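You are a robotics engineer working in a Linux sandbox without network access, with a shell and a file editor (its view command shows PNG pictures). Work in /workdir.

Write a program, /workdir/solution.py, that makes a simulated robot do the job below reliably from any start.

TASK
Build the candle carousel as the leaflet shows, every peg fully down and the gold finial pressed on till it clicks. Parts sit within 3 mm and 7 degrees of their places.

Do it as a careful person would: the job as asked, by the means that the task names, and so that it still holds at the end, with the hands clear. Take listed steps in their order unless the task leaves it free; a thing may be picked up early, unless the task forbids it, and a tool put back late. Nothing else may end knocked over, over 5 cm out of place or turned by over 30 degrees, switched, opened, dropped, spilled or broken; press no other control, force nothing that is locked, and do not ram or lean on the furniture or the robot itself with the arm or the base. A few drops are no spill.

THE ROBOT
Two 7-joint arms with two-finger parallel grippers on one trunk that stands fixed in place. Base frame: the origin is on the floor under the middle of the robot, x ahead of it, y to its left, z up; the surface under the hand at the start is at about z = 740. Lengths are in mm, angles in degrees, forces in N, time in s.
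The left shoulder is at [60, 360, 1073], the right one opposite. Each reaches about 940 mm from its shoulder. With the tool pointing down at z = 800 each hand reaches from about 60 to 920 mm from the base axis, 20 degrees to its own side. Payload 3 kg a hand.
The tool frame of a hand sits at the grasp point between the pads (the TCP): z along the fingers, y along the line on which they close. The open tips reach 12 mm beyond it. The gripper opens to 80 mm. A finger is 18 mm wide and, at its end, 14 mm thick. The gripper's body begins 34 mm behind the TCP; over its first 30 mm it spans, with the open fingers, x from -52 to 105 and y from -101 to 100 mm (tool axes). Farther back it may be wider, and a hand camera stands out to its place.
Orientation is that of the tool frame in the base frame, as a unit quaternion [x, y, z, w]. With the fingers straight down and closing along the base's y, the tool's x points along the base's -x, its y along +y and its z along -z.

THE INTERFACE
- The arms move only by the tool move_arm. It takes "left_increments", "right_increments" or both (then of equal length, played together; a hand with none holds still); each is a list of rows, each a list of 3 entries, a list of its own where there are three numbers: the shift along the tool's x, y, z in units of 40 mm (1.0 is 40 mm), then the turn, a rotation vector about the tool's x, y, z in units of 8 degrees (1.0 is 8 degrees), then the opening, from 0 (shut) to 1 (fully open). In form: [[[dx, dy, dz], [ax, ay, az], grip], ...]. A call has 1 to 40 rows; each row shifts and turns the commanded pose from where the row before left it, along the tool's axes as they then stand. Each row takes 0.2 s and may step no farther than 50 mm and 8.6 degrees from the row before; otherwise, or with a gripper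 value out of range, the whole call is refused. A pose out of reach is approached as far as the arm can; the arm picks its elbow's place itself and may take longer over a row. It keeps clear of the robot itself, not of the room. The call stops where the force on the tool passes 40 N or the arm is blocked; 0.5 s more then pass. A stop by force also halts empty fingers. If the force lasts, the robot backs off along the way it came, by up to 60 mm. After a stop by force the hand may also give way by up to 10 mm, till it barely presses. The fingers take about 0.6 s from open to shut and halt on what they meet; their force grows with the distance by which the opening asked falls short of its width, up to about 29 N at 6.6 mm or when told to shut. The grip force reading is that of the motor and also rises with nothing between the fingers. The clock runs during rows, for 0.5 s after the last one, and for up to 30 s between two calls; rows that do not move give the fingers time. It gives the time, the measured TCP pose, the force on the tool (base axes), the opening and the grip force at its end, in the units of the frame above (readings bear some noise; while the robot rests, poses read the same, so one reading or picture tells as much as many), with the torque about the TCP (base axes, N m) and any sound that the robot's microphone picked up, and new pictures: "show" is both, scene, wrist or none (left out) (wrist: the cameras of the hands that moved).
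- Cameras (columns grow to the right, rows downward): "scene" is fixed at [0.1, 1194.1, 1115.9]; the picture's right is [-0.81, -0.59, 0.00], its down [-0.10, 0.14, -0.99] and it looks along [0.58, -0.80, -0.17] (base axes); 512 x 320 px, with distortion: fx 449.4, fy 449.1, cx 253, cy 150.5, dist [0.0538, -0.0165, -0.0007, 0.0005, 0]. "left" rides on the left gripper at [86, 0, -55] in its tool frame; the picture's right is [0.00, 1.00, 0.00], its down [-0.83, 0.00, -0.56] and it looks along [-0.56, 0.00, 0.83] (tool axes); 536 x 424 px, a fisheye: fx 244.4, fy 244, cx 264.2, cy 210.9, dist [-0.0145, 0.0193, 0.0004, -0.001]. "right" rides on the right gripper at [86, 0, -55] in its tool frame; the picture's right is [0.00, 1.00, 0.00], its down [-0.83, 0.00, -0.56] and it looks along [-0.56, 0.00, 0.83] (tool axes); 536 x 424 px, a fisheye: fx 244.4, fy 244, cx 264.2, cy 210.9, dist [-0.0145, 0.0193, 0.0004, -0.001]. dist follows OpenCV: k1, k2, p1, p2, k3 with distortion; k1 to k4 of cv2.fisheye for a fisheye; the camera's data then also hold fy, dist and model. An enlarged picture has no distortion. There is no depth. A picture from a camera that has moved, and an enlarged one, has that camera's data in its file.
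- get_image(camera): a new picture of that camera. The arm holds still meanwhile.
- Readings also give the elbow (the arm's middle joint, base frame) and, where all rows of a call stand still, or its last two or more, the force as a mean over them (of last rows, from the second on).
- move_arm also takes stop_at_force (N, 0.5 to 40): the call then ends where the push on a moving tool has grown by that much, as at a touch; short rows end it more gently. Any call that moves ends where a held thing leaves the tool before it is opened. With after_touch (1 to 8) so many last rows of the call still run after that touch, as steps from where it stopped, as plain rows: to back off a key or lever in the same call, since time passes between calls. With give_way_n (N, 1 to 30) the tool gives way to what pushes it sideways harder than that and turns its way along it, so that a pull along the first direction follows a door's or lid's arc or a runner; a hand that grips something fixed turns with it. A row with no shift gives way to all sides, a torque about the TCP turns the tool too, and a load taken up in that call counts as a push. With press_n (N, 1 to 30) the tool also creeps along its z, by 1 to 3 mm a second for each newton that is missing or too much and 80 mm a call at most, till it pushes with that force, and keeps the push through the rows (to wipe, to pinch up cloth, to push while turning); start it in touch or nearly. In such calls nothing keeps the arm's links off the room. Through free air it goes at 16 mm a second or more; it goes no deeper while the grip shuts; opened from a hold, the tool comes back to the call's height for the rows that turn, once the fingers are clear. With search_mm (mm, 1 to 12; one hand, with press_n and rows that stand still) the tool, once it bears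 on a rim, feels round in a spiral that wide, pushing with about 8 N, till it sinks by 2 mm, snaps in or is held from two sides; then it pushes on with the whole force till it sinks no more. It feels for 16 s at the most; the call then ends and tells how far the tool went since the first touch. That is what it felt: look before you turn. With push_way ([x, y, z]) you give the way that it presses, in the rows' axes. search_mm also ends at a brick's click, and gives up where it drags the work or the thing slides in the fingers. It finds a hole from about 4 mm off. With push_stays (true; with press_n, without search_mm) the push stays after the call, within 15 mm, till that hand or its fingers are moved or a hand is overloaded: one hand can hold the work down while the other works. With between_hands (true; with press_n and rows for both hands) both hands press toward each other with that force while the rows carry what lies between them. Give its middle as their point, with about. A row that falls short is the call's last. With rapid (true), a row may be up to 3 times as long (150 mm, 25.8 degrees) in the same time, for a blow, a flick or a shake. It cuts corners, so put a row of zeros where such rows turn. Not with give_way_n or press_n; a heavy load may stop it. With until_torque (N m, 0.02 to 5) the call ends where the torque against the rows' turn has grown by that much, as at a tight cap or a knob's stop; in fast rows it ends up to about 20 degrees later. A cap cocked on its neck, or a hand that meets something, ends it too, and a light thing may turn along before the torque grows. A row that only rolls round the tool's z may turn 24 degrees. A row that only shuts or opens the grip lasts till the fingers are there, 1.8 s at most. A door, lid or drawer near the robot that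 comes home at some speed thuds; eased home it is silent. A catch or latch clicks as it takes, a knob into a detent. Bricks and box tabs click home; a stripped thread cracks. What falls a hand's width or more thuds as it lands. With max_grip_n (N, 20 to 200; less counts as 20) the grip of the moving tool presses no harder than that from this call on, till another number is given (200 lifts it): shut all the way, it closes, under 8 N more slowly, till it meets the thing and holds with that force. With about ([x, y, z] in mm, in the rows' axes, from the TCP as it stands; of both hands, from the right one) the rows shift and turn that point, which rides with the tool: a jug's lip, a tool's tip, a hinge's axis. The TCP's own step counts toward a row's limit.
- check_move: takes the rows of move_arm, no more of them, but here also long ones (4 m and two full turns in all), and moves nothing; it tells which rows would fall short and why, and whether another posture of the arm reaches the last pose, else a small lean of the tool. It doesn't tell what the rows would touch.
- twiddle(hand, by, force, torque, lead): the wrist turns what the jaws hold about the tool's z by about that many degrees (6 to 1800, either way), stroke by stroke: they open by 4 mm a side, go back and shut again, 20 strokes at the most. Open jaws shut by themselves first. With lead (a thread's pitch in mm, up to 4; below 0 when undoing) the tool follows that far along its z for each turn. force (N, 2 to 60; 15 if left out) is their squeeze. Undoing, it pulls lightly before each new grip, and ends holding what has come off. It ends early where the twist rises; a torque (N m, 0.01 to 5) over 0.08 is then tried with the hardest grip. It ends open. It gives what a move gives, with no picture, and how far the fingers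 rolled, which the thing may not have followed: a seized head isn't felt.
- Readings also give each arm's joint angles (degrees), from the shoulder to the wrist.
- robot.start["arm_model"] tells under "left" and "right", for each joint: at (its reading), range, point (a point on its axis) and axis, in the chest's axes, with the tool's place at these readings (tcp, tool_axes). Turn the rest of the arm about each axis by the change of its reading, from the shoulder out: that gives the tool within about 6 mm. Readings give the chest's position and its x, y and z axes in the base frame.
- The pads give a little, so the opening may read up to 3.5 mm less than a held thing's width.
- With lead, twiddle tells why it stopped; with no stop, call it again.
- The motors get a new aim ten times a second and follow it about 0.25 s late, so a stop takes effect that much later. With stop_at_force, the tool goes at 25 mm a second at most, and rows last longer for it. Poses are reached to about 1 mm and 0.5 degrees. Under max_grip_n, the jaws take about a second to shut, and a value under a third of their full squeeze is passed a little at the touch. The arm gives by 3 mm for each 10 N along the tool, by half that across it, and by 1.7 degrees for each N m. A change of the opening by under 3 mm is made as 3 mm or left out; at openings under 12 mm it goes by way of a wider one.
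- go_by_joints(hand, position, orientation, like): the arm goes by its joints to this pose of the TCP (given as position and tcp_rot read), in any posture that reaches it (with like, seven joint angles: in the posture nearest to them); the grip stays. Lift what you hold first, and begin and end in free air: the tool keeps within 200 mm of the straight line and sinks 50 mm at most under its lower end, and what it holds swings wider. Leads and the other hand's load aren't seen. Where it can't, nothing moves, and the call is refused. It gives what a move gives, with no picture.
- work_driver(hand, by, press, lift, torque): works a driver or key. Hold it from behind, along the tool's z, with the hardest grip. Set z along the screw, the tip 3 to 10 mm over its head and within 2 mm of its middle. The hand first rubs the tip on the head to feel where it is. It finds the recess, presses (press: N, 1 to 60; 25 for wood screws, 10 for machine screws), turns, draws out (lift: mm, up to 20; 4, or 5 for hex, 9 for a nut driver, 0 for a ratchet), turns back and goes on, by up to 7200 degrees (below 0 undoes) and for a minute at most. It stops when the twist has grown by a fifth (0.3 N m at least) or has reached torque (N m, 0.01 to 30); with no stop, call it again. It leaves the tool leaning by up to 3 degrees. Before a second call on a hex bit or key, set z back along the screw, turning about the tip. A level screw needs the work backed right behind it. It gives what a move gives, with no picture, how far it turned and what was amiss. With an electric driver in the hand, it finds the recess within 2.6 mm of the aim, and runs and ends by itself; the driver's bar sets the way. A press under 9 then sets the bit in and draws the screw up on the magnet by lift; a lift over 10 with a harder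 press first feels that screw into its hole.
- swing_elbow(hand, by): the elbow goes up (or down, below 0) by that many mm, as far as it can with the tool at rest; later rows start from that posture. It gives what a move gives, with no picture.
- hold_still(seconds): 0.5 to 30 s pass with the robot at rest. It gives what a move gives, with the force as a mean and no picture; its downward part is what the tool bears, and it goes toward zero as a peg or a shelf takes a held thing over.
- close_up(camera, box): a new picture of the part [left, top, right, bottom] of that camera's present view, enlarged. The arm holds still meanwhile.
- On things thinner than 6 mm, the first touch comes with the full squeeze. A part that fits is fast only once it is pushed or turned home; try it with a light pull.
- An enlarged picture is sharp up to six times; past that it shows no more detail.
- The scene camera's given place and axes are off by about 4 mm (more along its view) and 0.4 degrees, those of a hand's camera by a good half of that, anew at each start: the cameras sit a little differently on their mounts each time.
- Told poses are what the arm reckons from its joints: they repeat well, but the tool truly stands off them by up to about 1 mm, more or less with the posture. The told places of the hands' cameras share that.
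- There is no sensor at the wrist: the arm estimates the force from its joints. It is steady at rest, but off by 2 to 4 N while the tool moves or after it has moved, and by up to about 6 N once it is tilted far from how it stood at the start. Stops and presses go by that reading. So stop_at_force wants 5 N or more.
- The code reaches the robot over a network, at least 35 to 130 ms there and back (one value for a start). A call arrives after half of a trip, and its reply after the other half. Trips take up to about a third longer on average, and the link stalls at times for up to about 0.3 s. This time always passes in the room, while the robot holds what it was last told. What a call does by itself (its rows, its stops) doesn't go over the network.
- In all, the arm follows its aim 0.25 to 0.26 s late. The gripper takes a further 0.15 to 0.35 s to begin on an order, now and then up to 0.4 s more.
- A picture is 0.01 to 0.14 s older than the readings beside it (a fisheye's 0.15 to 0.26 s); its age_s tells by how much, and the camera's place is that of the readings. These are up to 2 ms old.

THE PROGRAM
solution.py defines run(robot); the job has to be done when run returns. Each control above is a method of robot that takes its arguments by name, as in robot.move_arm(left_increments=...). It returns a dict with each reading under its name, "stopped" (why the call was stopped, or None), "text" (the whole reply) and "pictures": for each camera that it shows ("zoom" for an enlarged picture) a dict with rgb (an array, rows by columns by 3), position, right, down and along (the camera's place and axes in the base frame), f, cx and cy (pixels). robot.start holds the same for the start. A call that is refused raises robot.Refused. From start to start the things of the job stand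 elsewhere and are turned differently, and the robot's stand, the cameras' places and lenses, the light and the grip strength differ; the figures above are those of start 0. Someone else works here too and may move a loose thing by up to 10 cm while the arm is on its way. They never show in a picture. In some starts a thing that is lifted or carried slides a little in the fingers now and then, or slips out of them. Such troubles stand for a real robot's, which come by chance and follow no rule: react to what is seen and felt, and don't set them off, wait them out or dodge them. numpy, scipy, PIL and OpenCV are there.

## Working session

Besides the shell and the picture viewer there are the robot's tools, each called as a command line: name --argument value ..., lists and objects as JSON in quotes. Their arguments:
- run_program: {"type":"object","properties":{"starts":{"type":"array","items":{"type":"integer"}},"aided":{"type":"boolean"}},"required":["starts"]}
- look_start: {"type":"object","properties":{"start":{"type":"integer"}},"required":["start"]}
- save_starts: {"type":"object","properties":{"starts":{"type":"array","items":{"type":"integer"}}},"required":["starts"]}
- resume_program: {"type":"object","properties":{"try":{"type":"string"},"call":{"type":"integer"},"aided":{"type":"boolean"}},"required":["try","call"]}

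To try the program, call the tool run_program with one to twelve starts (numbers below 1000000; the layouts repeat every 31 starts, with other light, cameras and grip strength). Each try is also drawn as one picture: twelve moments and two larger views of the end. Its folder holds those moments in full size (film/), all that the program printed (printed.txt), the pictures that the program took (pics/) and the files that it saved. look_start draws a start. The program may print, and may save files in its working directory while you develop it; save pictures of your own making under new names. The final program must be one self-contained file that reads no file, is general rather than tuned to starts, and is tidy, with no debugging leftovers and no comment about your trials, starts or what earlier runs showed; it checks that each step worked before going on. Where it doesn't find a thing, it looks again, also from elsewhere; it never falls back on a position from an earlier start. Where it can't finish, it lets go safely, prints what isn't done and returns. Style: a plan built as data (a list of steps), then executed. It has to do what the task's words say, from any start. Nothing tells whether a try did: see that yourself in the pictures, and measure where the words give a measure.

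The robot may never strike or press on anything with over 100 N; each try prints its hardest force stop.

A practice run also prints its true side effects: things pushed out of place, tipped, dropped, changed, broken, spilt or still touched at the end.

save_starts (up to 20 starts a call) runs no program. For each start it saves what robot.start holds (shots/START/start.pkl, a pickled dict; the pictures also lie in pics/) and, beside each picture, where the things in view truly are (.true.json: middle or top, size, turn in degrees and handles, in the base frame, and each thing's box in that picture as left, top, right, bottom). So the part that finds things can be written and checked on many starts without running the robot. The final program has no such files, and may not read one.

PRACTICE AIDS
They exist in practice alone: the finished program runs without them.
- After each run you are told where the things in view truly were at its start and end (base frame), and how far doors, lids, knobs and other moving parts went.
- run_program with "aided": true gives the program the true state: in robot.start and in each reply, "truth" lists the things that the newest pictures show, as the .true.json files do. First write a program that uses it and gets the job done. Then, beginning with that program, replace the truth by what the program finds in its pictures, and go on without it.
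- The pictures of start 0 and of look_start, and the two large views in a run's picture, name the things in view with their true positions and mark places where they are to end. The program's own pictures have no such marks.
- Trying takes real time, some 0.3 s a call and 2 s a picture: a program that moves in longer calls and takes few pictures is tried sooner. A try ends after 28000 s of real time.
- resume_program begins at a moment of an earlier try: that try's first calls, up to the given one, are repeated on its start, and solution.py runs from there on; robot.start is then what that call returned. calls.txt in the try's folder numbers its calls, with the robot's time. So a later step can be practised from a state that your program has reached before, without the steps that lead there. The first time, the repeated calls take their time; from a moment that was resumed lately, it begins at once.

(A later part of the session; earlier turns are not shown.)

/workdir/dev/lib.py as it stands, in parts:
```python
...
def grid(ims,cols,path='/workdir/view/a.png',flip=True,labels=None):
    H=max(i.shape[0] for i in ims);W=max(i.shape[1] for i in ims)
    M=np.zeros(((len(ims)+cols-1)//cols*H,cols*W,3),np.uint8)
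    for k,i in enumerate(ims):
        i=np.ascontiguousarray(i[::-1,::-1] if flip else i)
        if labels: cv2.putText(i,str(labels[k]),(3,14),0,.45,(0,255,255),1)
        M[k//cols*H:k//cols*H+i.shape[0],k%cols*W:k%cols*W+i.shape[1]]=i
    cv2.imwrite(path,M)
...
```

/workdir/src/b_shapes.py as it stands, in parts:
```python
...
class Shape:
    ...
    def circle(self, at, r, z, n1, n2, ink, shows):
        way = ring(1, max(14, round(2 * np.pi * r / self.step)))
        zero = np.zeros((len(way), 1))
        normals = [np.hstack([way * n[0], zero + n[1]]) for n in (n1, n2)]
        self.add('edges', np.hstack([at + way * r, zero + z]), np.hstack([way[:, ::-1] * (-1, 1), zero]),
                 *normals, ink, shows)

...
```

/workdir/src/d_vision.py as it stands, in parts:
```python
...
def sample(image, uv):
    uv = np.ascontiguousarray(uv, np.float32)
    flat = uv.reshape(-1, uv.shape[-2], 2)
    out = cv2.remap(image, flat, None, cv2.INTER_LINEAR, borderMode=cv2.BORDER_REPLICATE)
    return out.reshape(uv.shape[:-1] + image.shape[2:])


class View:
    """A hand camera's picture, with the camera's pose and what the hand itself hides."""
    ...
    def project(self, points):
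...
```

View /workdir/start0/pics/000_scene.png

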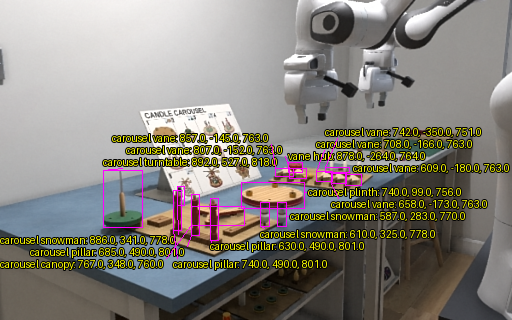

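```bash
cd /workdir; ls start0 start0/pics runs/009_start3 runs/009_start3/pics runs/008_start0 view; cat dev/e1.py; sed -n 1,40p dev/lay.txt; cat shots/3/pics/*left*.true.json | head -60
```

```text
runs/008_start0:
calls.txt
film
film.png
parts.pkl
pics
printed.txt
solution.py

runs/009_start3:
calls.txt
film
film.png
parts.pkl
pics
printed.txt
solution.py

runs/009_start3/pics:
000_left.json
000_left.png
000_right.json
000_right.png
000_scene.json
000_scene.png
022_left.json
022_left.png
023_zoom.json
023_zoom.png
026_left.json
026_left.png
027_zoom.json
027_zoom.png
031_left.json
031_left.png
032_zoom.json
032_zoom.png
035_left.json
035_left.png
036_zoom.json
036_zoom.png
040_left.json
040_left.png
041_zoom.json
041_zoom.png
046_left.json
046_left.png
047_zoom.json
047_zoom.png
050_left.json
050_left.png
051_zoom.json
051_zoom.png
055_left.json
055_left.png
056_zoom.json
056_zoom.png
061_left.json
061_left.png
062_zoom.json
062_zoom.png
065_left.json
065_left.png
066_zoom.json
066_zoom.png
082_right.json
082_right.png
083_zoom.json
083_zoom.png
087_right.json
087_right.png
088_zoom.json
088_zoom.png
091_right.json
091_right.png
092_zoom.json
092_zoom.png
102_scene.json
102_scene.png

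start0:
pics

start0/pics:
000_left.json
000_left.png
000_right.json
000_right.png
000_scene.json
000_scene.png

view:
a.png
b.png
def run(robot):
    b = Bot(robot)
    sc = robot.start['pictures']['scene']
    out = {}
    def P(r,h='left'): return (r['t'], r[h+'_position'], r[h+'_tcp_rot'], r[h+'_ft_force'], r[h+'_width'], r['stopped'])
    h='left'
    Z=[[0,0,0],[0,0,0],1]
    r=b.go(h,[700,139,900],DOWN); print('go',P(r))
    for i in range(2): r=robot.hold_still(seconds=.5); print('hold',P(r))
    for i in range(2): r=robot.move_arm(left_increments=[Z]); print('zero',P(r))
    for d in (.2,.2,.2,.2,-.2,-.2,-.2,-.5,.5,1,-1):
        r=robot.move_arm(left_increments=[[[-d/40,d/40,0],[0,0,0],1]]); print(d,P(r))
    b.last=r
    # views of the plinth from several sides
    C=np.array([764,139,762.])
    k=0
    for yaw,tilt,dist in ((0,-10,210),(0,-35,220),(60,-15,210),(-60,-10,210),(-110,0,200)):
        R=rz(yaw)@ry(tilt)@DOWN
        cam=C-R@np.array([-0.3,0,0.954])*dist
        b.go(h,cam-R@CAM,R); r=robot.hold_still(seconds=.5); b.last=r; print(cam-R@CAM,P(r))
        pic=robot.get_image(camera=h)['pictures'][h]
        out['plinth',k]=(zoom_at(robot,h,pic,C,210),b.pose(h),r[h+'_width']); k+=1
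    # pads
    b.go(h,[620,200,900],DOWN)
    for g in (1,.4,.1):
        r=b.go(h,[620,200,900],DOWN,g=g); r=robot.hold_still(seconds=1); b.last=r
        pic=robot.get_image(camera=h)['pictures'][h]; p,R=b.pose(h)
        out['pads',g]=(zoom_at(robot,h,pic,p,g*80+45),b.pose(h),r[h+'_width'])
    # turntable
    b.go(h,[700,450,980],DOWN,g=.4); C=np.array([821,549,800.])
    k=0
    for yaw,tilt,dist in ((0,-30,240),(50,-30,240)):
        R=rz(yaw)@ry(tilt)@DOWN
        cam=C-R@np.array([-0.3,0,0.954])*dist
        b.go(h,cam-R@CAM,R); r=robot.hold_still(seconds=.5); b.last=r; print(cam-R@CAM,P(r))
        pic=robot.get_image(camera=h)['pictures'][h]
        out['tt',k]=(zoom_at(robot,h,pic,C,160),b.pose(h),r[h+'_width']); k+=1
    R=rz(14)@DOWN
    b.go(h,[821,549,960],R); b.go(h,[821,549,900],R); print(P(b.go(h,[821,549,900],R))); print(P(b.go(h,[821,549,872],R,step=6)))
    b.go(h,[821,549,872],R,g=0); print(P(robot.hold_still(seconds=1)))
    b.go(h,[821,549,900],R,step=6); b.go(h,[780,500,1020],R)
    # shown to the right hand's camera
    Q=np.array([560,60,1060.]); b.go('right',[560,-250,1000],DOWN); b.go(h,Q,rz(90)@DOWN)
    for k,(tilt,cz,size) in enumerate(((-72,-60,170),(-72,-105,110),(-95,-105,110))):
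        C=Q+[0,0,cz]; R=rz(90)@ry(tilt)@DOWN
        cam=C-R@np.array([-0.3,0,0.954])*220
        b.go('right',cam-R@CAM,R); r=robot.hold_still(seconds=.5); b.last=r; print(cam-R@CAM,P(r,'right'))
        pic=robot.get_image(camera='right')['pictures']['right']
        out['ttside',k]=(zoom_at(robot,'right',pic,C,size),b.pose(h),r[h+'_width'])
    b.go('right',[500,-300,1020],DOWN)
    b.go(h,[764,139,990],DOWN); b.go(h,[764,139,895],DOWN); print(P(b.go(h,[764,139,895],DOWN)))
    r=b.go(h,[764,139,865],DOWN,step=2,stop_at_force=8); print(P(r),r['text'][-300:])
    b.go(h,b.pose(h)[0],DOWN,g=.4); b.go(h,[764,139,960],DOWN)
    print([t for t in robot.get_image(camera='scene')['truth'] if 'turnt' in t['name']])
    # drag the plinth by its nearest cup
    a=np.radians(185); c=np.array([764+72*np.cos(a),139+72*np.sin(a),776])
    b.go(h,[c[0]-40,c[1],960],DOWN,g=.5); R=ry(-35)@DOWN; b.go(h,c+[-20,0,40],R); b.go(h,c+[0,0,4],R,step=8); b.go(h,c+[0,0,4],R,g=0); print(P(robot.hold_still(seconds=1)))
    print(P(b.go(h,c+[-40,-30,4],R,step=5))); print(P(b.go(h,c+[-70,-85,4],rz(35)@R,step=3)))
    b.go(h,b.pose(h)[0],None,g=.5); b.go(h,b.pose(h)[0]+[-40,-30,80],None)
    pickle.dump(out, open('parts.pkl', 'wb'))
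== start 0 [528.2, 239.8, 1013.3] [525.9, -153.1, 1023.4] [1.0000e-01 1.1941e+03 1.1159e+03]
   canopy [142, 127, 8] (767,348,760 y-90 t0)
   hub [55, 55, 33] (878,-264,764 y133 t0)
   pillar [17, 17, 104] (630,490,801 y-90 t0) (685,490,801 y-90 t0) (740,490,801 y-90 t0)
   plinth [190, 190, 33] (740,99,756 y-93 t0)
   snowman [23, 23, 60] (610,325,778 y141 t0) (587,283,770 y3 t0) (886,341,778 y-94 t0)
   turntable [89, 89, 140] (892,527,818 y158 t0)
   vane [110, 33, 28] (609,-180,763 y-82 t3) (658,-173,763 y-82 t3) (708,-166,763 y-82 t3) (742,-350,751 y-23 t23) (807,-152,763 y-82 t3) (857,-145,763 y-82 t3)
== start 1 [490.6, 223.5, 1007.7] [365.2, -648.7, 1011.6] [-239.4 1946.1 1723.6]
   canopy [142, 127, 8] (772,217,760 y-92 t0)
   hub [55, 55, 33] (824,-396,764 y34 t0)
   pillar [17, 17, 104] (640,364,801 y-92 t0) (695,362,801 y-92 t0) (750,360,801 y-92 t0)
   plinth [190, 190, 33] (683,-17,756 y162 t0)
   snowman [23, 23, 60] (885,437,770 y137 t0) (583,293,753 y-87 t101) (700,471,751 y170 t94)
   turntable [89, 89, 140] (839,332,819 y-92 t0)
   vane [110, 33, 28] (580,-220,746 y-110 t33) (668,-252,763 y-92 t3) (718,-254,763 y-92 t3) (768,-256,763 y-92 t3) (818,-258,763 y-92 t3) (868,-259,763 y-92 t3)
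== start 2 [518.3, 295.0, 986.4] [535.5, -178.6, 1085.0] [ 580.5 1067.1 1083.3]
   canopy [142, 127, 8] (767,398,760 y-90 t0)
   hub [55, 55, 33] (859,-253,764 y-114 t0)
   pillar [17, 17, 104] (630,540,801 y-90 t0) (685,540,801 y-90 t0) (740,540,801 y-90 t0)
   plinth [190, 190, 33] (761,140,756 y-179 t0)
   snowman [23, 23, 60] (588,552,770 y-170 t0) (704,402,762 y-100 t76) (628,327,778 y151 t0)
   turntable [89, 89, 140] (920,492,807 y-88 t18)
   vane [110, 33, 28] (594,-74,763 y-91 t3) (644,-75,763 y-91 t3) (644,-249,758 y-22 t80) (717,-33,750 y-97 t25) (794,-77,763 y-91 t3) (844,-78,763 y-91 t3)
== start 3 [513.5, 346.9, 1025.9] [562.5, -137.7, 1028.0] [ 160.7 -607.4 1079. ]
   canopy [142, 127, 8] (767,398,760 y-90 t0)
   hub [55, 55, 33] (828,-250,764 y20 t0)
   pillar [17, 17, 104] (630,540,801 y-90 t0) (685,540,801 y-90 t0) (740,540,801 y-90 t0)
   plinth [190, 190, 33] (764,139,756 y-85 t0)
   snowman [23, 23, 60] (589,441,770 y3 t0) (585,572,770 y-47 t0) (863,344,778 y-64 t0)
   turntable [89, 89, 140] (821,549,818 y-113 t0)
   vane [110, 33, 28] (620,-99,763 y-90 t3) (670,-99,763 y-90 t3) (720,-99,763 y-90 t3) (770,-99,763 y-90 t3) (820,-99,763 y-90 t3) (870,-99,763 y-90 t3)
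== start 4 [646.4, 243.5, 1040.3] [495.6, -169.5, 1083.2] [ 345.4 -782.9 1163.6]
   canopy [142, 127, 8] (767,298,760 y-90 t0)
   hub [55, 55, 33] (847,-327,764 y158 t0)
   pillar [17, 17, 104] (630,440,801 y-90 t0) (685,440,801 y-90 t0) (740,440,801 y-90 t0)
   plinth [190, 190, 33] (724,52,756 y-81 t0)
   snowman [23, 23, 60] (588,245,770 y23 t0) (884,154,751 y0 t94) (693,282,759 y90 t94)
   turntable [89, 89, 140] (903,371,810 y-109 t0)
   vane [110, 33, 28] (586,-156,754 y-110 t27) (661,-156,763 y-98 t4) (711,-163,763 y-98 t3) (760,-171,763 y-98 t3) (810,-178,763 y-98 t3) (859,-185,763 y-98 t3)
{"time_s": 0.0, "things": [{"name": "carousel plinth", "centre": [764.0, 139.0, 756.0], "size": [190.0, 190.0, 33.0], "yaw": -85.0, "tilt": 0, "foot_top_z": [740.0, 773.0], "box": [118, 215, 207, 291]}, {"name": "carousel turntable", "centre": [821.0, 549.0, 818.0], "size": [89.0, 89.0, 140.0], "yaw": -113.0, "tilt": 0, "foot_top_z": [748.0, 888.0], "box": [337, 263, 379, 295]}, {"name": "carousel snowman", "centre": [589.0, 441.0, 770.0], "size": [23.0, 23.0, 60.0], "yaw": 3.0, "tilt": 0, "foot_top_z": [740.0, 800.0], "box": [318, 170, 337, 196]}, {"name": "carousel snowman", "centre": [585.0, 572.0, 770.0], "size": [23.0, 23.0, 60.0], "yaw": -47.0, "tilt": 0, "foot_top_z": [740.0, 800.0], "box": [394, 172, 416, 195]}, {"name": "carousel snowman", "centre": [863.0, 344.0, 778.0], "size": [23.0, 23.0, 60.0], "yaw": -64.0, "tilt": 0, "foot_top_z": [748.0, 808.0], "box": [257, 289, 268, 314]}, {"name": "carousel pillar", "centre": [630.0, 540.0, 801.0], "size": [17.0, 17.0, 104.0], "yaw": -90.0, "tilt": 0, "foot_top_z": [749.0, 853.0], "box": [374, 199, 405, 242]}, {"name": "carousel pillar", "centre": [685.0, 540.0, 801.0], "size": [17.0, 17.0, 104.0], "yaw": -90.0, "tilt": 0,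 "foot_top_z": [749.0, 853.0], "box": [366, 225, 395, 269]}, {"name": "carousel pillar", "centre": [740.0, 540.0, 801.0], "size": [17.0, 17.0, 104.0], "yaw": -90.0, "tilt": 0, "foot_top_z": [749.0, 853.0], "box": [359, 247, 379, 275]}, {"name": "carousel canopy", "centre": [767.0, 398.0, 760.0], "size": [142.0, 127.0, 8.0], "yaw": -90.0, "tilt": 0, "foot_top_z": [756.0, 764.0], "box": [251, 237, 333, 286]}, {"name": "vane hub", "centre": [828.0, -250.0, 764.0], "size": [55.0, 55.0, 33.0], "yaw": 20.0, "tilt": 0, "foot_top_z": [748.0, 781.0], "box": [40, 254, 61, 277]}, {"name": "carousel vane", "centre": [620.0, -99.0, 763.0], "size": [110.0, 33.0, 28.0], "yaw": -90.0, "tilt": 3, "foot_top_z": [745.0, 780.0], "box": [33, 192, 65, 211]}, {"name": "carousel vane", "centre": [670.0, -99.0, 763.0], "size": [110.0, 33.0, 28.0], "yaw": -90.0, "tilt": 3, "foot_top_z": [745.0, 780.0], "box": [42, 213, 74, 231]}, {"name": "carousel vane", "centre": [720.0, -99.0, 763.0], "size": [110.0, 33.0, 28.0], "yaw": -90.0, "tilt": 3, "foot_top_z": [745.0, 780.0], "box": [51, 231, 83, 249]}, {"name": "carousel vane", "centre": [770.0, -99.0, 763.0], "size": [110.0, 33.0, 28.0], "yaw": -90.0, "tilt": 3, "foot_top_z": [745.0, 780.0], "box": [60, 246, 93, 265]}, {"name": "carousel vane", "centre": [820.0, -99.0, 763.0], "size": [110.0, 33.0, 28.0], "yaw": -90.0, "tilt": 3, "foot_top_z": [745.0, 780.0], "box": [68, 261, 102, 280]}, {"name": "carousel vane", "centre": [870.0, -99.0, 763.0], "size": [110.0, 33.0, 28.0], "yaw": -90.0, "tilt": 3, "foot_top_z": [745.0, 780.0], "box": [77, 274, 109, 293]}]}
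```

```bash
cd /workdir; cat dev/ortho.py dev/mont.py; ls runs/004_start0/pics runs/005_start0/pics | grep zoom.png | tr '\n' ' '; cat dev/lay.txt | grep -v pillar | grep -v canopy | cut -c1-260
```

```text
exec(open('dev/base.py').read())
def ortho(pics,c,half,z,res=0.5):
    n=int(2*half/res); g=(np.arange(n)-n/2)*res
    X,Y=np.meshgrid(c[0]-g,c[1]-g,indexing='ij')
    P=np.stack([X.ravel(),Y.ravel(),np.full(X.size,z)],1)
    out=np.zeros((n,n,3),np.uint8)
    for p in pics:
        uv=project(p,P).reshape(n,n,2).astype(np.float32)
        im=cv2.remap(p['rgb'],uv[...,0],uv[...,1],cv2.INTER_LINEAR)
        H,W=p['rgb'].shape[:2]
        m=(uv[...,0]>1)&(uv[...,0]<W-2)&(uv[...,1]>1)&(uv[...,1]<H-2)
        out[m]=im[m]
    return out
if __name__=='__main__':
    import sys,glob
    ims=[]
    h=sys.argv[1]
    for s in sys.argv[2:]:
        d=pickle.load(open(glob.glob(f'runs/*_start{s}/survey.pkl')[-1],'rb'))
        pics=[d[h,1,'raw']]+[d[h,1,i,j] for i in(-1,1) for j in (-1,1)]
        c=pics[0]['position']+[20,0,0]
        im=ortho(pics,c,225,755,0.85)[...,::-1].copy()
        cv2.putText(im,'%s c=%d,%d'%(s,c[0],c[1]),(3,14),0,.5,(0,255,255),1)
        ims.append(im)
    while len(ims)%3: ims.append(ims[0]*0)
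    cv2.imwrite('view/a.png',np.vstack([np.hstack(ims[i:i+3]) for i in range(0,len(ims),3)]))
import sys,cv2,numpy as np
# usage: mont.py out cols scale [rot] files...
out=sys.argv[1]; cols=int(sys.argv[2]); sc=float(sys.argv[3]); fs=sys.argv[4:]
rot=False
if fs[0]=='rot': rot=True; fs=fs[1:]
ims=[]
for f in fs:
    im=cv2.imread(f)
    if rot: im=cv2.rotate(im,cv2.ROTATE_180)
    im=cv2.resize(im,None,fx=sc,fy=sc,interpolation=cv2.INTER_CUBIC if sc>1 else cv2.INTER_AREA)
    cv2.putText(im,f.split('/')[-1][:-4],(3,14),0,0.5,(0,255,255),1)
    ims.append(im)
H=max(i.shape[0] for i in ims);W=max(i.shape[1] for i in ims)
rows=(len(ims)+cols-1)//cols
M=np.zeros((rows*H,cols*W,3),np.uint8)
for k,i in enumerate(ims):
    M[k//cols*H:k//cols*H+i.shape[0],k%cols*W:k%cols*W+i.shape[1]]=i
cv2.imwrite(out,M)
001_zoom.png 002_zoom.png 003_zoom.png 005_zoom.png 002_zoom.png 003_zoom.png 004_zoom.png 005_zoom.png 006_zoom.png 007_zoom.png 011_zoom.png 013_zoom.png 016_zoom.png 020_zoom.png 022_zoom.png 024_zoom.png 027_zoom.png 029_zoom.png 033_zoom.png == start 0 [528.2, 239.8, 1013.3] [525.9, -153.1, 1023.4] [1.0000e-01 1.1941e+03 1.1159e+03]
   hub [55, 55, 33] (878,-264,764 y133 t0)
   plinth [190, 190, 33] (740,99,756 y-93 t0)
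   snowman [23, 23, 60] (610,325,778 y141 t0) (587,283,770 y3 t0) (886,341,778 y-94 t0)
   turntable [89, 89, 140] (892,527,818 y158 t0)
   vane [110, 33, 28] (609,-180,763 y-82 t3) (658,-173,763 y-82 t3) (708,-166,763 y-82 t3) (742,-350,751 y-23 t23) (807,-152,763 y-82 t3) (857,-145,763 y-82 t3)
== start 1 [490.6, 223.5, 1007.7] [365.2, -648.7, 1011.6] [-239.4 1946.1 1723.6]
   hub [55, 55, 33] (824,-396,764 y34 t0)
   plinth [190, 190, 33] (683,-17,756 y162 t0)
   snowman [23, 23, 60] (885,437,770 y137 t0) (583,293,753 y-87 t101) (700,471,751 y170 t94)
   turntable [89, 89, 140] (839,332,819 y-92 t0)
   vane [110, 33, 28] (580,-220,746 y-110 t33) (668,-252,763 y-92 t3) (718,-254,763 y-92 t3) (768,-256,763 y-92 t3) (818,-258,763 y-92 t3) (868,-259,763 y-92 t3)
== start 2 [518.3, 295.0, 986.4] [535.5, -178.6, 1085.0] [ 580.5 1067.1 1083.3]
   hub [55, 55, 33] (859,-253,764 y-114 t0)
   plinth [190, 190, 33] (761,140,756 y-179 t0)
   snowman [23, 23, 60] (588,552,770 y-170 t0) (704,402,762 y-100 t76) (628,327,778 y151 t0)
   turntable [89, 89, 140] (920,492,807 y-88 t18)
   vane [110, 33, 28] (594,-74,763 y-91 t3) (644,-75,763 y-91 t3) (644,-249,758 y-22 t80) (717,-33,750 y-97 t25) (794,-77,763 y-91 t3) (844,-78,763 y-91 t3)
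== start 3 [513.5, 346.9, 1025.9] [562.5, -137.7, 1028.0] [ 160.7 -607.4 1079. ]
   hub [55, 55, 33] (828,-250,764 y20 t0)
   plinth [190, 190, 33] (764,139,756 y-85 t0)
   snowman [23, 23, 60] (589,441,770 y3 t0) (585,572,770 y-47 t0) (863,344,778 y-64 t0)
   turntable [89, 89, 140] (821,549,818 y-113 t0)
   vane [110, 33, 28] (620,-99,763 y-90 t3) (670,-99,763 y-90 t3) (720,-99,763 y-90 t3) (770,-99,763 y-90 t3) (820,-99,763 y-90 t3) (870,-99,763 y-90 t3)
== start 4 [646.4, 243.5, 1040.3] [495.6, -169.5, 1083.2] [ 345.4 -782.9 1163.6]
   hub [55, 55, 33] (847,-327,764 y158 t0)
   plinth [190, 190, 33] (724,52,756 y-81 t0)
   snowman [23, 23, 60] (588,245,770 y23 t0) (884,154,751 y0 t94) (693,282,759 y90 t94)
   turntable [89, 89, 140] (903,371,810 y-109 t0)
   vane [110, 33, 28] (586,-156,754 y-110 t27) (661,-156,763 y-98 t4) (711,-163,763 y-98 t3) (760,-171,763 y-98 t3) (810,-178,763 y-98 t3) (859,-185,763 y-98 t3)
== start 5 [569.2, 385.8, 990.9] [624.7, -207.8, 1034.2] [   76.4 -1019.1  1418.7]
   hub [55, 55, 33] (723,-328,764 y3 t0)
   plinth [190, 190, 33] (641,118,756 y53 t0)
   snowman [23, 23, 60] (525,467,778 y-151 t0) (512,331,778 y80 t0) (768,432,778 y176 t0)
   turntable [89, 89, 140] (741,530,818 y171 t0)
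   vane [110, 33, 28] (497,-183,754 y-79 t29) (554,-165,763 y-86 t4) (604,-161,763 y-86 t4) (654,-158,763 y-86 t3) (704,-155,763 y-86 t3) (801,-295,748 y89 t16)
== start 6 [450.3, 271.9, 1036.3] [652.1, -135.1, 1055.7] [ 266.1 -873.3 1322.1]
   hub [55, 55, 33] (740,-333,764 y-67 t0)
   plinth [190, 190, 33] (690,68,756 y-82 t0)
   snowman [23, 23, 60] (496,261,778 y-163 t0) (692,457,778 y-165 t0) (487,444,770 y-46 t0)
   turntable [89, 89, 140] (794,419,818 y3 t0)
   vane [110, 33, 28] (521,-402,750 y-110 t31) (482,-205,749 y164 t36) (568,-124,753 y88 t72) (643,-185,763 y-84 t3) (692,-180,763 y-84 t3) (742,-174,763 y-84 t3)
== start 7 [663.1, 203.4, 1040.5] [542.0, -385.4, 1012.6] [ 318.6 1174.8 1228.7]
   hub [55, 55, 33] (867,-443,764 y-157 t0)
   plinth [190, 190, 33] (686,-77,756 y-41 t0)
   snowman [23, 23, 60] (707,377,778 y144 t0) (602,106,770 y154 t0) (678,164,778 y173 t0)
   turntable [89, 89, 140] (847,379,818 y-169 t0)
   vane [110, 33, 28] (603,-315,763 y-88 t3) (653,-313,763 y-88 t3) (703,-311,763 y-88 t3) (656,-500,754 y-165 t80) (803,-306,763 y-88 t3) (853,-304,763 y-88 t3)
== start 8 [553.8, 339.6, 1030.8] [530.3, -119.1, 1004.2] [ 181.1  958.2 1307.6]
   hub [55, 55, 33] (818,-232,764 y-27 t0)
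   plinth [190, 190, 33] (662,110,756 y-14 t0)
   snowman [23, 23, 60] (595,448,778 y-18 t0) (536,267,770 y61 t0) (535,334,770 y175 t0)
   turntable [89, 89, 140] (806,558,807 y-63 t18)
   vane [110, 33, 28] (553,-132,763 y-84 t3) (603,-127,763 y-84 t3) (652,-121,763 y-84 t3) (702,-116,763 y-84 t3) (752,-111,763 y-84 t3) (802,-105,763 y-84 t3)
== start 9 [472.1, 302.1, 1081.1] [582.0, -136.4, 1091.5] [-104.4 1141.5 1307. ]
   hub [55, 55, 33] (785,-277,764 y-175 t0)
   plinth [190, 190, 33] (599,68,756 y-140 t0)
   snowman [23, 23, 60] (764,275,778 y151 t0) (542,393,778 y-121 t0) (488,462,770 y-102 t0)
   turntable [89, 89, 140] (730,415,819 y-90 t0)
   vane [110, 33, 28] (497,-217,756 y-76 t29) (569,-157,763 y-94 t3) (657,-191,754 y-86 t29) (726,-371,750 y-53 t31) (719,-167,763 y-94 t3) (769,-171,763 y-94 t3)
== start 10 [589.0, 186.3, 982.5] [491.6, -215.9, 984.3] [ 168.8 1207.5 1436.9]
   hub [55, 55, 33] (767,-391,764 y116 t0)
   plinth [190, 190, 33] (632,19,756 y138 t0)
   snowman [23, 23, 60] (773,275,778 y24 t0) (562,269,778 y109 t0) (791,227,778 y93 t0)
   turntable [89, 89, 140] (757,457,807 y-178 t18)
   vane [110, 33, 28] (507,-261,763 y-81 t3) (556,-254,763 y-81 t3) (522,-453,750 y166 t80) (618,-190,750 y90 t31) (705,-232,763 y-81 t3) (754,-224,763 y-81 t3)
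== start 11 [555.0, 219.5, 986.3] [635.8, -237.6, 982.1] [ 353.5  852.4 1095.5]
   hub [55, 55, 33] (837,-417,764 y-74 t0)
   plinth [190, 190, 33] (778,-1,756 y161 t0)
   snowman [23, 23, 60] (730,334,759 y-38 t94) (843,242,778 y-124 t0) (703,400,778 y-179 t0)
   turntable [89, 89, 140] (890,364,810 y-19 t0)
   vane [110, 33, 28] (582,-277,754 y92 t80) (656,-254,763 y-94 t3) (706,-258,763 y-94 t3) (607,-448,749 y-19 t11) (805,-266,763 y-94 t3) (855,-270,763 y-94 t3)
== start 12 [536.4, 359.7, 1008.6] [592.8, -126.7, 1076.0] [ 204.3 -727.4 1315.4]
   hub [55, 55, 33] (746,-314,764 y-89 t0)
   plinth [190, 190, 33] (662,81,756 y-172 t0)
   snowman [23, 23, 60] (556,535,770 y69 t0) (604,536,770 y-98 t0) (491,374,778 y123 t0)
   turntable [89, 89, 140] (743,528,810 y66 t0)
   vane [110, 33, 28] (516,-154,763 y-84 t3) (566,-149,763 y-84 t3) (616,-144,763 y-84 t3) (517,-346,750 y138 t80) (715,-134,763 y-84 t3) (765,-129,763 y-84 t3)
== start 13 [586.3, 168.0, 1088.5] [625.1, -305.2, 1024.0] [ 219.4 -900.1 1231.7]
   hub [55, 55, 33] (800,-501,763 y-42 t14)
   plinth [190, 190, 33] (730,-70,756 y32 t0)
   snowman [23, 23, 60] (665,296,778 y-174 t0) (682,140,778 y-167 t0) (587,123,770 y118 t0)
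   turntable [89, 89, 140] (865,348,818 y-143 t0)
   vane [110, 33, 28] (613,-304,763 y-89 t3) (679,-504,750 y-143 t31) (713,-303,763 y-89 t3) (763,-302,763 y-89 t3) (813,-301,763 y-89 t3) (897,-344,750 y56 t31)
== start 14 [456.7, 276.0, 1083.5] [582.8, -193.5, 1008.6] [ 216.9  899.2 1253.3]
   hub [55, 55, 33] (806,-317,763 y114 t14)
   plinth [190, 190, 33] (660,92,756 y122 t0)
   snowman [23, 23, 60] (557,273,778 y-177 t0) (520,540,770 y-163 t0) (790,287,778 y-91 t0)
   turntable [89, 89, 140] (730,465,819 y-90 t0)
   vane [110, 33, 28] (492,-136,750 y-83 t24) (567,-170,763 y-88 t3) (617,-168,763 y-88 t3) (687,-336,750 y-96 t32) (717,-166,763 y-88 t3) (767,-164,763 y-88 t3)
== start 15 [619.5, 249.3, 1039.5] [553.8, -176.8, 1001.8] [ 298.7 -822.8 1141. ]
   hub [55, 55, 33] (775,-359,764 y119 t0)
   plinth [190, 190, 33] (683,49,756 y-172 t0)
   snowman [23, 23, 60] (538,488,770 y35 t0) (853,288,751 y-81 t94) (621,377,778 y-86 t0)
   turntable [89, 89, 140] (723,435,818 y-62 t0)
   vane [110, 33, 28] (473,-173,749 y-92 t12) (557,-224,763 y-92 t3) (607,-226,763 y-92 t3) (657,-228,763 y-92 t3) (707,-230,763 y-92 t3) (757,-232,763 y-92 t3)
== start 16 [474.3, 436.6, 1034.4] [483.6, -41.9, 985.1] [  66.4 1290.  1309.6]
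   hub [55, 55, 33] (620,-209,764 y131 t0)
   plinth [190, 190, 33] (606,160,756 y7 t0)
   snowman [23, 23, 60] (562,587,770 y66 t0) (527,321,778 y-167 t0) (725,436,778 y151 t0)
   turntable [89, 89, 140] (706,546,818 y87 t0)
   vane [110, 33, 28] (449,-50,763 y-95 t3) (499,-54,763 y-95 t3) (548,-58,763 y-95 t3) (598,-62,763 y-95 t3) (648,-66,763 y-95 t3) (698,-70,763 y-95 t3)
== start 17 [662.4, 134.4, 1031.6] [440.9, -298.8, 1091.4] [ 197.9 -878.9 1122.8]
   hub [55, 55, 33] (608,-439,764 y168 t0)
   plinth [190, 190, 33] (669,-27,756 y135 t0)
   snowman [23, 23, 60] (797,250,778 y-63 t0) (538,438,770 y-159 t0) (608,105,751 y-109 t94)
   turntable [89, 89, 140] (796,394,818 y40 t0)
   vane [110, 33, 28] (570,-249,763 y-90 t3) (620,-249,763 y-90 t3) (794,-439,752 y-15 t17) (720,-249,763 y-90 t3) (770,-249,763 y-90 t3) (820,-249,763 y-90 t3)
== start 18 [520.5, 160.4, 1091.6] [571.7, -300.1, 1022.5] [ 303.2 -926.7 1086. ]
   hub [55, 55, 33] (869,-330,764 y113 t0)
   plinth [190, 190, 33] (689,0,756 y7 t0)
   snowman [23, 23, 60] (559,302,751 y-73 t94) (668,237,778 y-28 t0) (608,177,778 y34 t0)
   turntable [89, 89, 140] (873,443,807 y94 t18)
   vane [110, 33, 28] (588,-228,750 y130 t31) (667,-235,763 y-87 t3) (717,-232,763 y-87 t3) (766,-230,763 y-87 t3) (816,-227,763 y-87 t3) (861,-442,750 y-178 t80)
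== start 19 [482.2, 269.3, 993.4] [618.6, -236.5, 1037.3] [  26.7 -992.6 1219.2]
   hub [55, 55, 33] (840,-266,764 y90 t0)
   plinth [190, 190, 33] (781,73,756 y99 t0)
   snowman [23, 23, 60] (597,256,778 y-47 t0) (647,411,764 y0 t69) (587,347,770 y-29 t0)
   turntable [89, 89, 140] (835,450,818 y47 t0)
   vane [110, 33, 28] (603,-140,763 y-95 t3) (653,-145,763 y-95 t3) (703,-149,763 y-95 t3) (752,-154,763 y-95 t3) (802,-159,763 y-95 t3) (852,-163,763 y-95 t3)
== start 20 [504.0, 323.9, 1036.1] [678.3, -171.5, 1020.1] [  61.9  968.6 1273.8]
   hub [55, 55, 33] (782,-303,762 y125 t14)
   plinth [190, 190, 33] (649,136,756 y41 t0)
   snowman [23, 23, 60] (515,641,751 y-4 t94) (636,588,770 y-92 t0) (607,499,778 y-130 t0)
   turntable [89, 89, 140] (729,513,819 y-90 t0)
   vane [110, 33, 28] (492,-116,750 y-49 t25) (557,-104,763 y-89 t3) (607,-103,763 y-89 t3) (657,-103,763 y-89 t3) (707,-102,763 y-89 t3) (757,-102,763 y-89 t3)
== start 21 [627.0, 183.0, 1054.6] [352.9, -660.7, 1028.3] [ 173.3  785.1 1376.4]
   hub [55, 55, 33] (906,-361,764 y165 t0)
   plinth [190, 190, 33] (782,-10,756 y-51 t0)
   snowman [23, 23, 60] (826,381,759 y-178 t94) (651,225,778 y59 t0) (847,368,778 y35 t0)
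   turntable [89, 89, 140] (940,413,810 y-157 t0)
   vane [110, 33, 28] (636,-291,753 y-126 t75) (720,-249,762 y-90 t4) (681,-441,750 y-147 t31) (771,-452,750 y-86 t31) (870,-249,763 y-90 t4) (920,-249,763 y-90 t3)
== start 22 [594.5, 368.5, 1061.2] [551.0, -120.3, 1007.0] [  57.4  840.8 1261.8]
   hub [55, 55, 33] (838,-323,764 y-41 t0)
   plinth [190, 190, 33] (729,84,756 y-71 t0)
   snowman [23, 23, 60] (876,396,778 y-68 t0) (600,366,778 y-40 t0) (614,470,778 y32 t0)
   turntable [89, 89, 140] (886,540,818 y105 t0)
   vane [110, 33, 28] (602,-168,750 y-30 t25) (645,-333,752 y-13 t17) (716,-140,763 y-91 t3) (766,-141,763 y-91 t3) (816,-142,763 y-91 t3) (866,-144,763 y-91 t3)
== start 23 [615.9, 216.0, 1068.0] [337.2, -676.4, 1002.2] [ 219.3  852.9 1128.2]
   hub [55, 55, 33] (884,-393,763 y12 t15)
   plinth [190, 190, 33] (729,-34,756 y20 t0)
   snowman [23, 23, 60] (585,273,778 y-179 t0) (680,407,778 y128 t0) (585,234,778 y96 t0)
   turntable [89, 89, 140] (804,375,818 y103 t0)
   vane [110, 33, 28] (555,-255,751 y65 t125) (656,-247,763 y-92 t3) (683,-445,750 y-38 t31) (756,-250,763 y-92 t3) (806,-251,763 y-92 t3) (856,-253,763 y-92 t3)
== start 24 [439.8, 290.5, 1020.7] [567.5, -112.5, 1080.7] [ 152.2 -681.8 1105.2]
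   hub [55, 55, 33] (661,-288,764 y120 t0)
   plinth [190, 190, 33] (744,139,756 y139 t0)
   snowman [23, 23, 60] (587,482,778 y-39 t0) (660,399,778 y175 t0) (665,588,770 y3 t0)
   turntable [89, 89, 140] (862,553,818 y-6 t0)
   vane [110, 33, 28] (792,-296,750 y-55 t31) (665,-106,763 y-90 t3) (715,-106,763 y-90 t3) (765,-107,763 y-90 t3) (815,-107,763 y-90 t3) (865,-107,763 y-90 t3)
== start 25 [532.0, 329.8, 1050.2] [526.1, -94.5, 1031.5] [   65.2 -1017.9  1236.9]
   hub [55, 55, 33] (788,-293,764 y-48 t0)
   plinth [190, 190, 33] (652,85,756 y-136 t0)
   snowman [23, 23, 60] (549,385,778 y-28 t0) (601,358,778 y-155 t0) (640,439,778 y0 t0)
   turntable [89, 89, 140] (854,429,810 y126 t0)
   vane [110, 33, 28] (542,-179,763 y-92 t3) (592,-181,763 y-92 t3) (642,-182,763 y-92 t3) (692,-183,763 y-92 t3) (742,-185,763 y-92 t3) (792,-186,763 y-92 t3)
== start 26 [589.0, 281.5, 1039.8] [654.7, -237.7, 993.3] [ 239.8  961.  1236.3]
   hub [55, 55, 33] (852,-388,763 y63 t15)
   plinth [190, 190, 33] (633,26,756 y-48 t0)
   snowman [23, 23, 60] (835,254,778 y44 t0) (618,213,778 y-78 t0) (557,296,778 y177 t0)
   turntable [89, 89, 140] (840,473,810 y-67 t0)
   vane [110, 33, 28] (570,-199,763 y-90 t3) (704,-371,758 y-17 t80) (670,-199,763 y-90 t3) (720,-199,763 y-90 t3) (770,-199,763 y-90 t3) (820,-199,763 y-90 t3)
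== start 27 [473.9, 220.1, 1087.7] [587.6, -268.8, 1056.1] [  194.  -1155.5  1358.1]
   hub [55, 55, 33] (726,-375,764 y-81 t0)
   plinth [190, 190, 33] (690,51,756 y171 t0)
   snowman [23, 23, 60] (488,488,770 y-104 t0) (593,347,765 y-92 t59) (508,246,778 y149 t0)
   turntable [89, 89, 140] (738,469,818 y-95 t0)
   vane [110, 33, 28] (532,-132,750 y-85 t31) (588,-393,750 y23 t28) (606,-235,758 y-77 t80) (661,-200,763 y-90 t3) (711,-200,763 y-90 t3) (761,-200,763 y-90 t3)
== start 28 [567.2, 227.0, 1073.5] [560.6, -246.6, 983.9] [  80.  -690.5 1065.9]
   hub [55, 55, 33] (938,-357,764 y1 t0)
   plinth [190, 190, 33] (749,18,756 y164 t0)
   snowman [23, 23, 60] (646,229,778 y-80 t0) (720,276,778 y-116 t0) (657,378,778 y-106 t0)
   turntable [89, 89, 140] (942,450,818 y77 t0)
   vane [110, 33, 28] (670,-199,763 y-90 t3) (720,-199,763 y-90 t3) (770,-199,763 y-90 t3) (820,-199,763 y-90 t3) (870,-199,763 y-90 t3) (920,-199,763 y-90 t3)
== start 29 [308.3, 698.7, 1018.9] [527.5, -98.5, 1016.7] [  -9.1 -620.  1226.7]
   hub [55, 55, 33] (867,-303,762 y75 t12)
   plinth [190, 190, 33] (725,158,756 y163 t0)
   snowman [23, 23, 60] (566,496,751 y-89 t94) (602,430,778 y-173 t0) (564,383,751 y78 t94)
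   turntable [89, 89, 140] (832,577,818 y7 t0)
   vane [110, 33, 28] (620,-99,763 y-90 t3) (670,-99,763 y-90 t3) (720,-99,763 y-90 t3) (770,-99,763 y-90 t3) (820,-99,763 y-90 t3) (870,-99,763 y-90 t3)
== start 30 [515.6, 227.7, 996.0] [547.9, -320.5, 1051.3] [  65.6 -770.7 1136.2]
   hub [55, 55, 33] (797,-392,764 y-80 t0)
   plinth [190, 190, 33] (657,-4,756 y-33 t0)
   snowman [23, 23, 60] (553,314,778 y-9 t0) (589,438,770 y-39 t0) (554,199,778 y70 t0)
   turntable [89, 89, 140] (773,351,819 y-88 t0)
   vane [110, 33, 28] (571,-240,763 y-102 t3) (620,-250,763 y-102 t3) (669,-260,763 y-102 t3) (718,-270,763 y-102 t3) (767,-280,763 y-102 t3) (816,-290,763 y-102 t3)
```

```bash
cd /workdir; python3 dev/mont.py view/a.png 3 1 rot runs/005_start0/pics/0{11,13,16,20,22,24}_zoom.png; python3 dev/mont.py view/b.png 3 1 rot runs/005_start0/pics/00{2,3,4,5,6,7}_zoom.png
```

```text
(no output)
```

View /workdir/view/a.png

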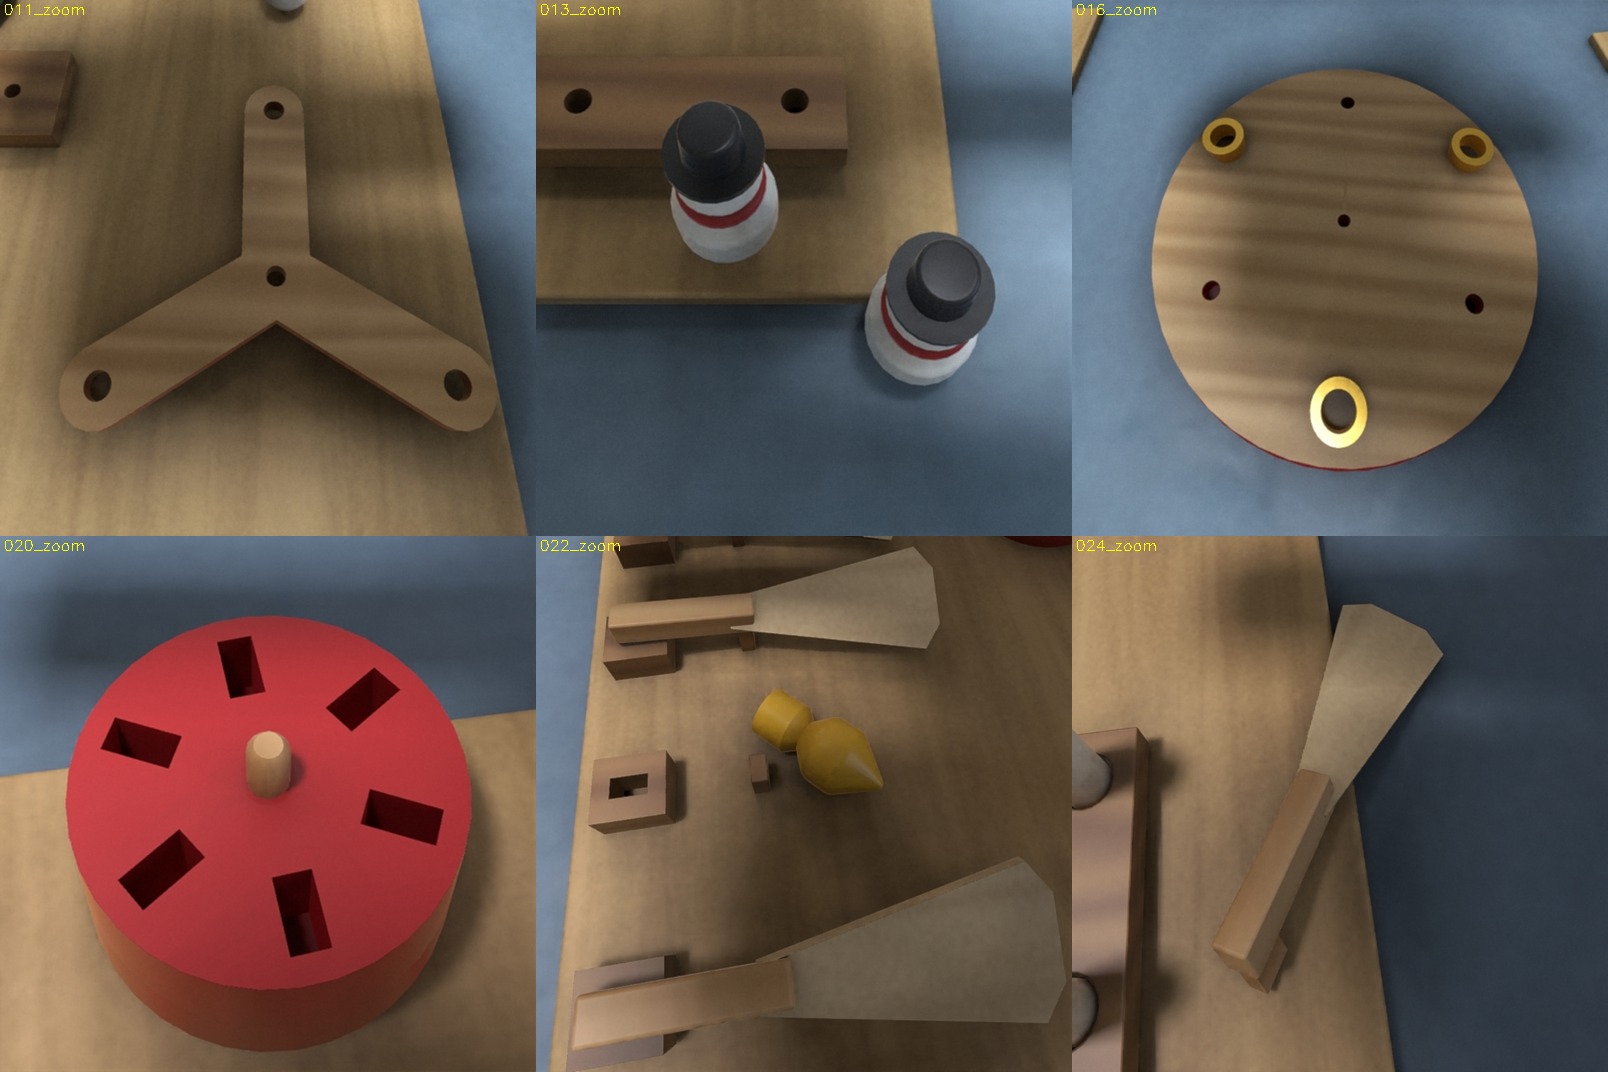

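View /workdir/view/b.png

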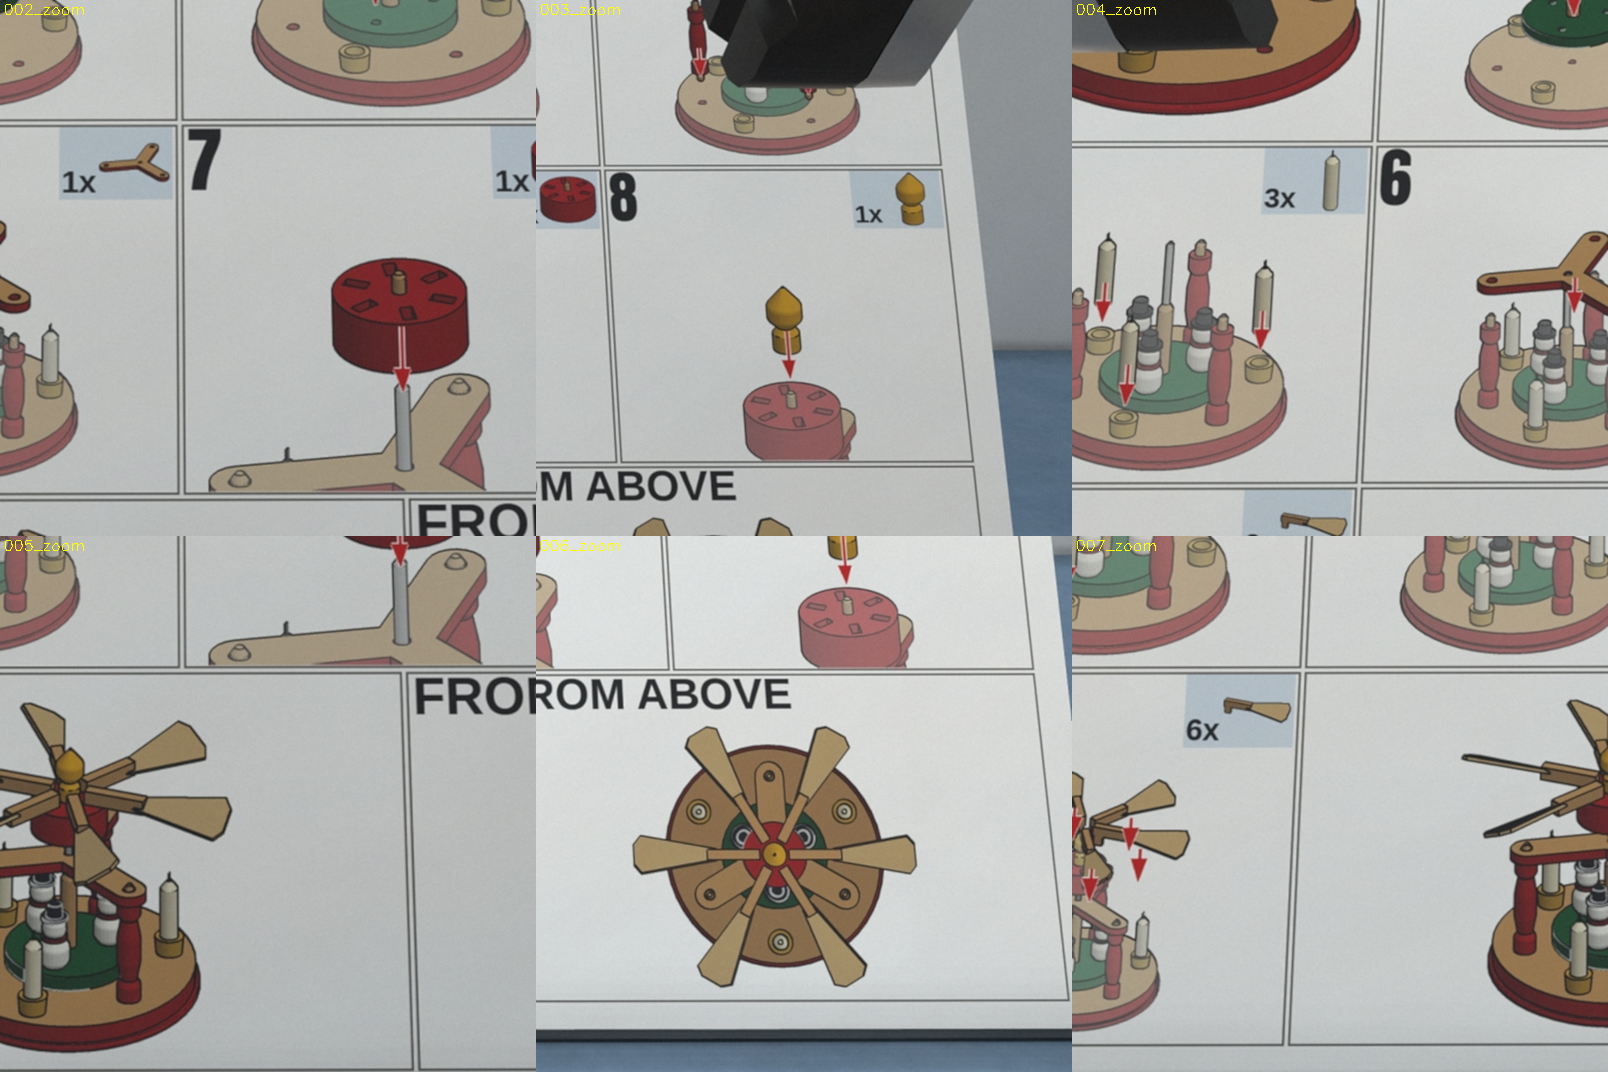

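```bash
cd /workdir; cat > dev/m2.py <<'E'
exec(open('dev/lib.py').read());exec(open('dev/ba.py').read())
o=pickle.load(open('runs/009_start3/parts.pkl','rb'))
V=[View(o['plinth',k][0],MOUNT,80) for k in range(5)]
def ortho(v,c,half,z,res):
    n=int(2*half/res); g=(np.arange(n)-n/2)*res
    X,Y=np.meshgrid(c[0]-g,c[1]-g,indexing='ij')
    uv=v.project(np.stack([X,Y,X*0+z],-1))
    im=np.ascontiguousarray(sample(v.picture['rgb'],uv)[...,::-1])
    for r in (30,60,70,80,90,95): cv2.circle(im,(n//2,n//2),int(r/res),(0,255,0),1)
    return im
grid([ortho(v,(764,139),105,762,.4) for v in V]+[ortho(V[0],(764,139),105,773,.4)],3,flip=False)
E
python3 dev/m2.py
```

```text
(no output)
```

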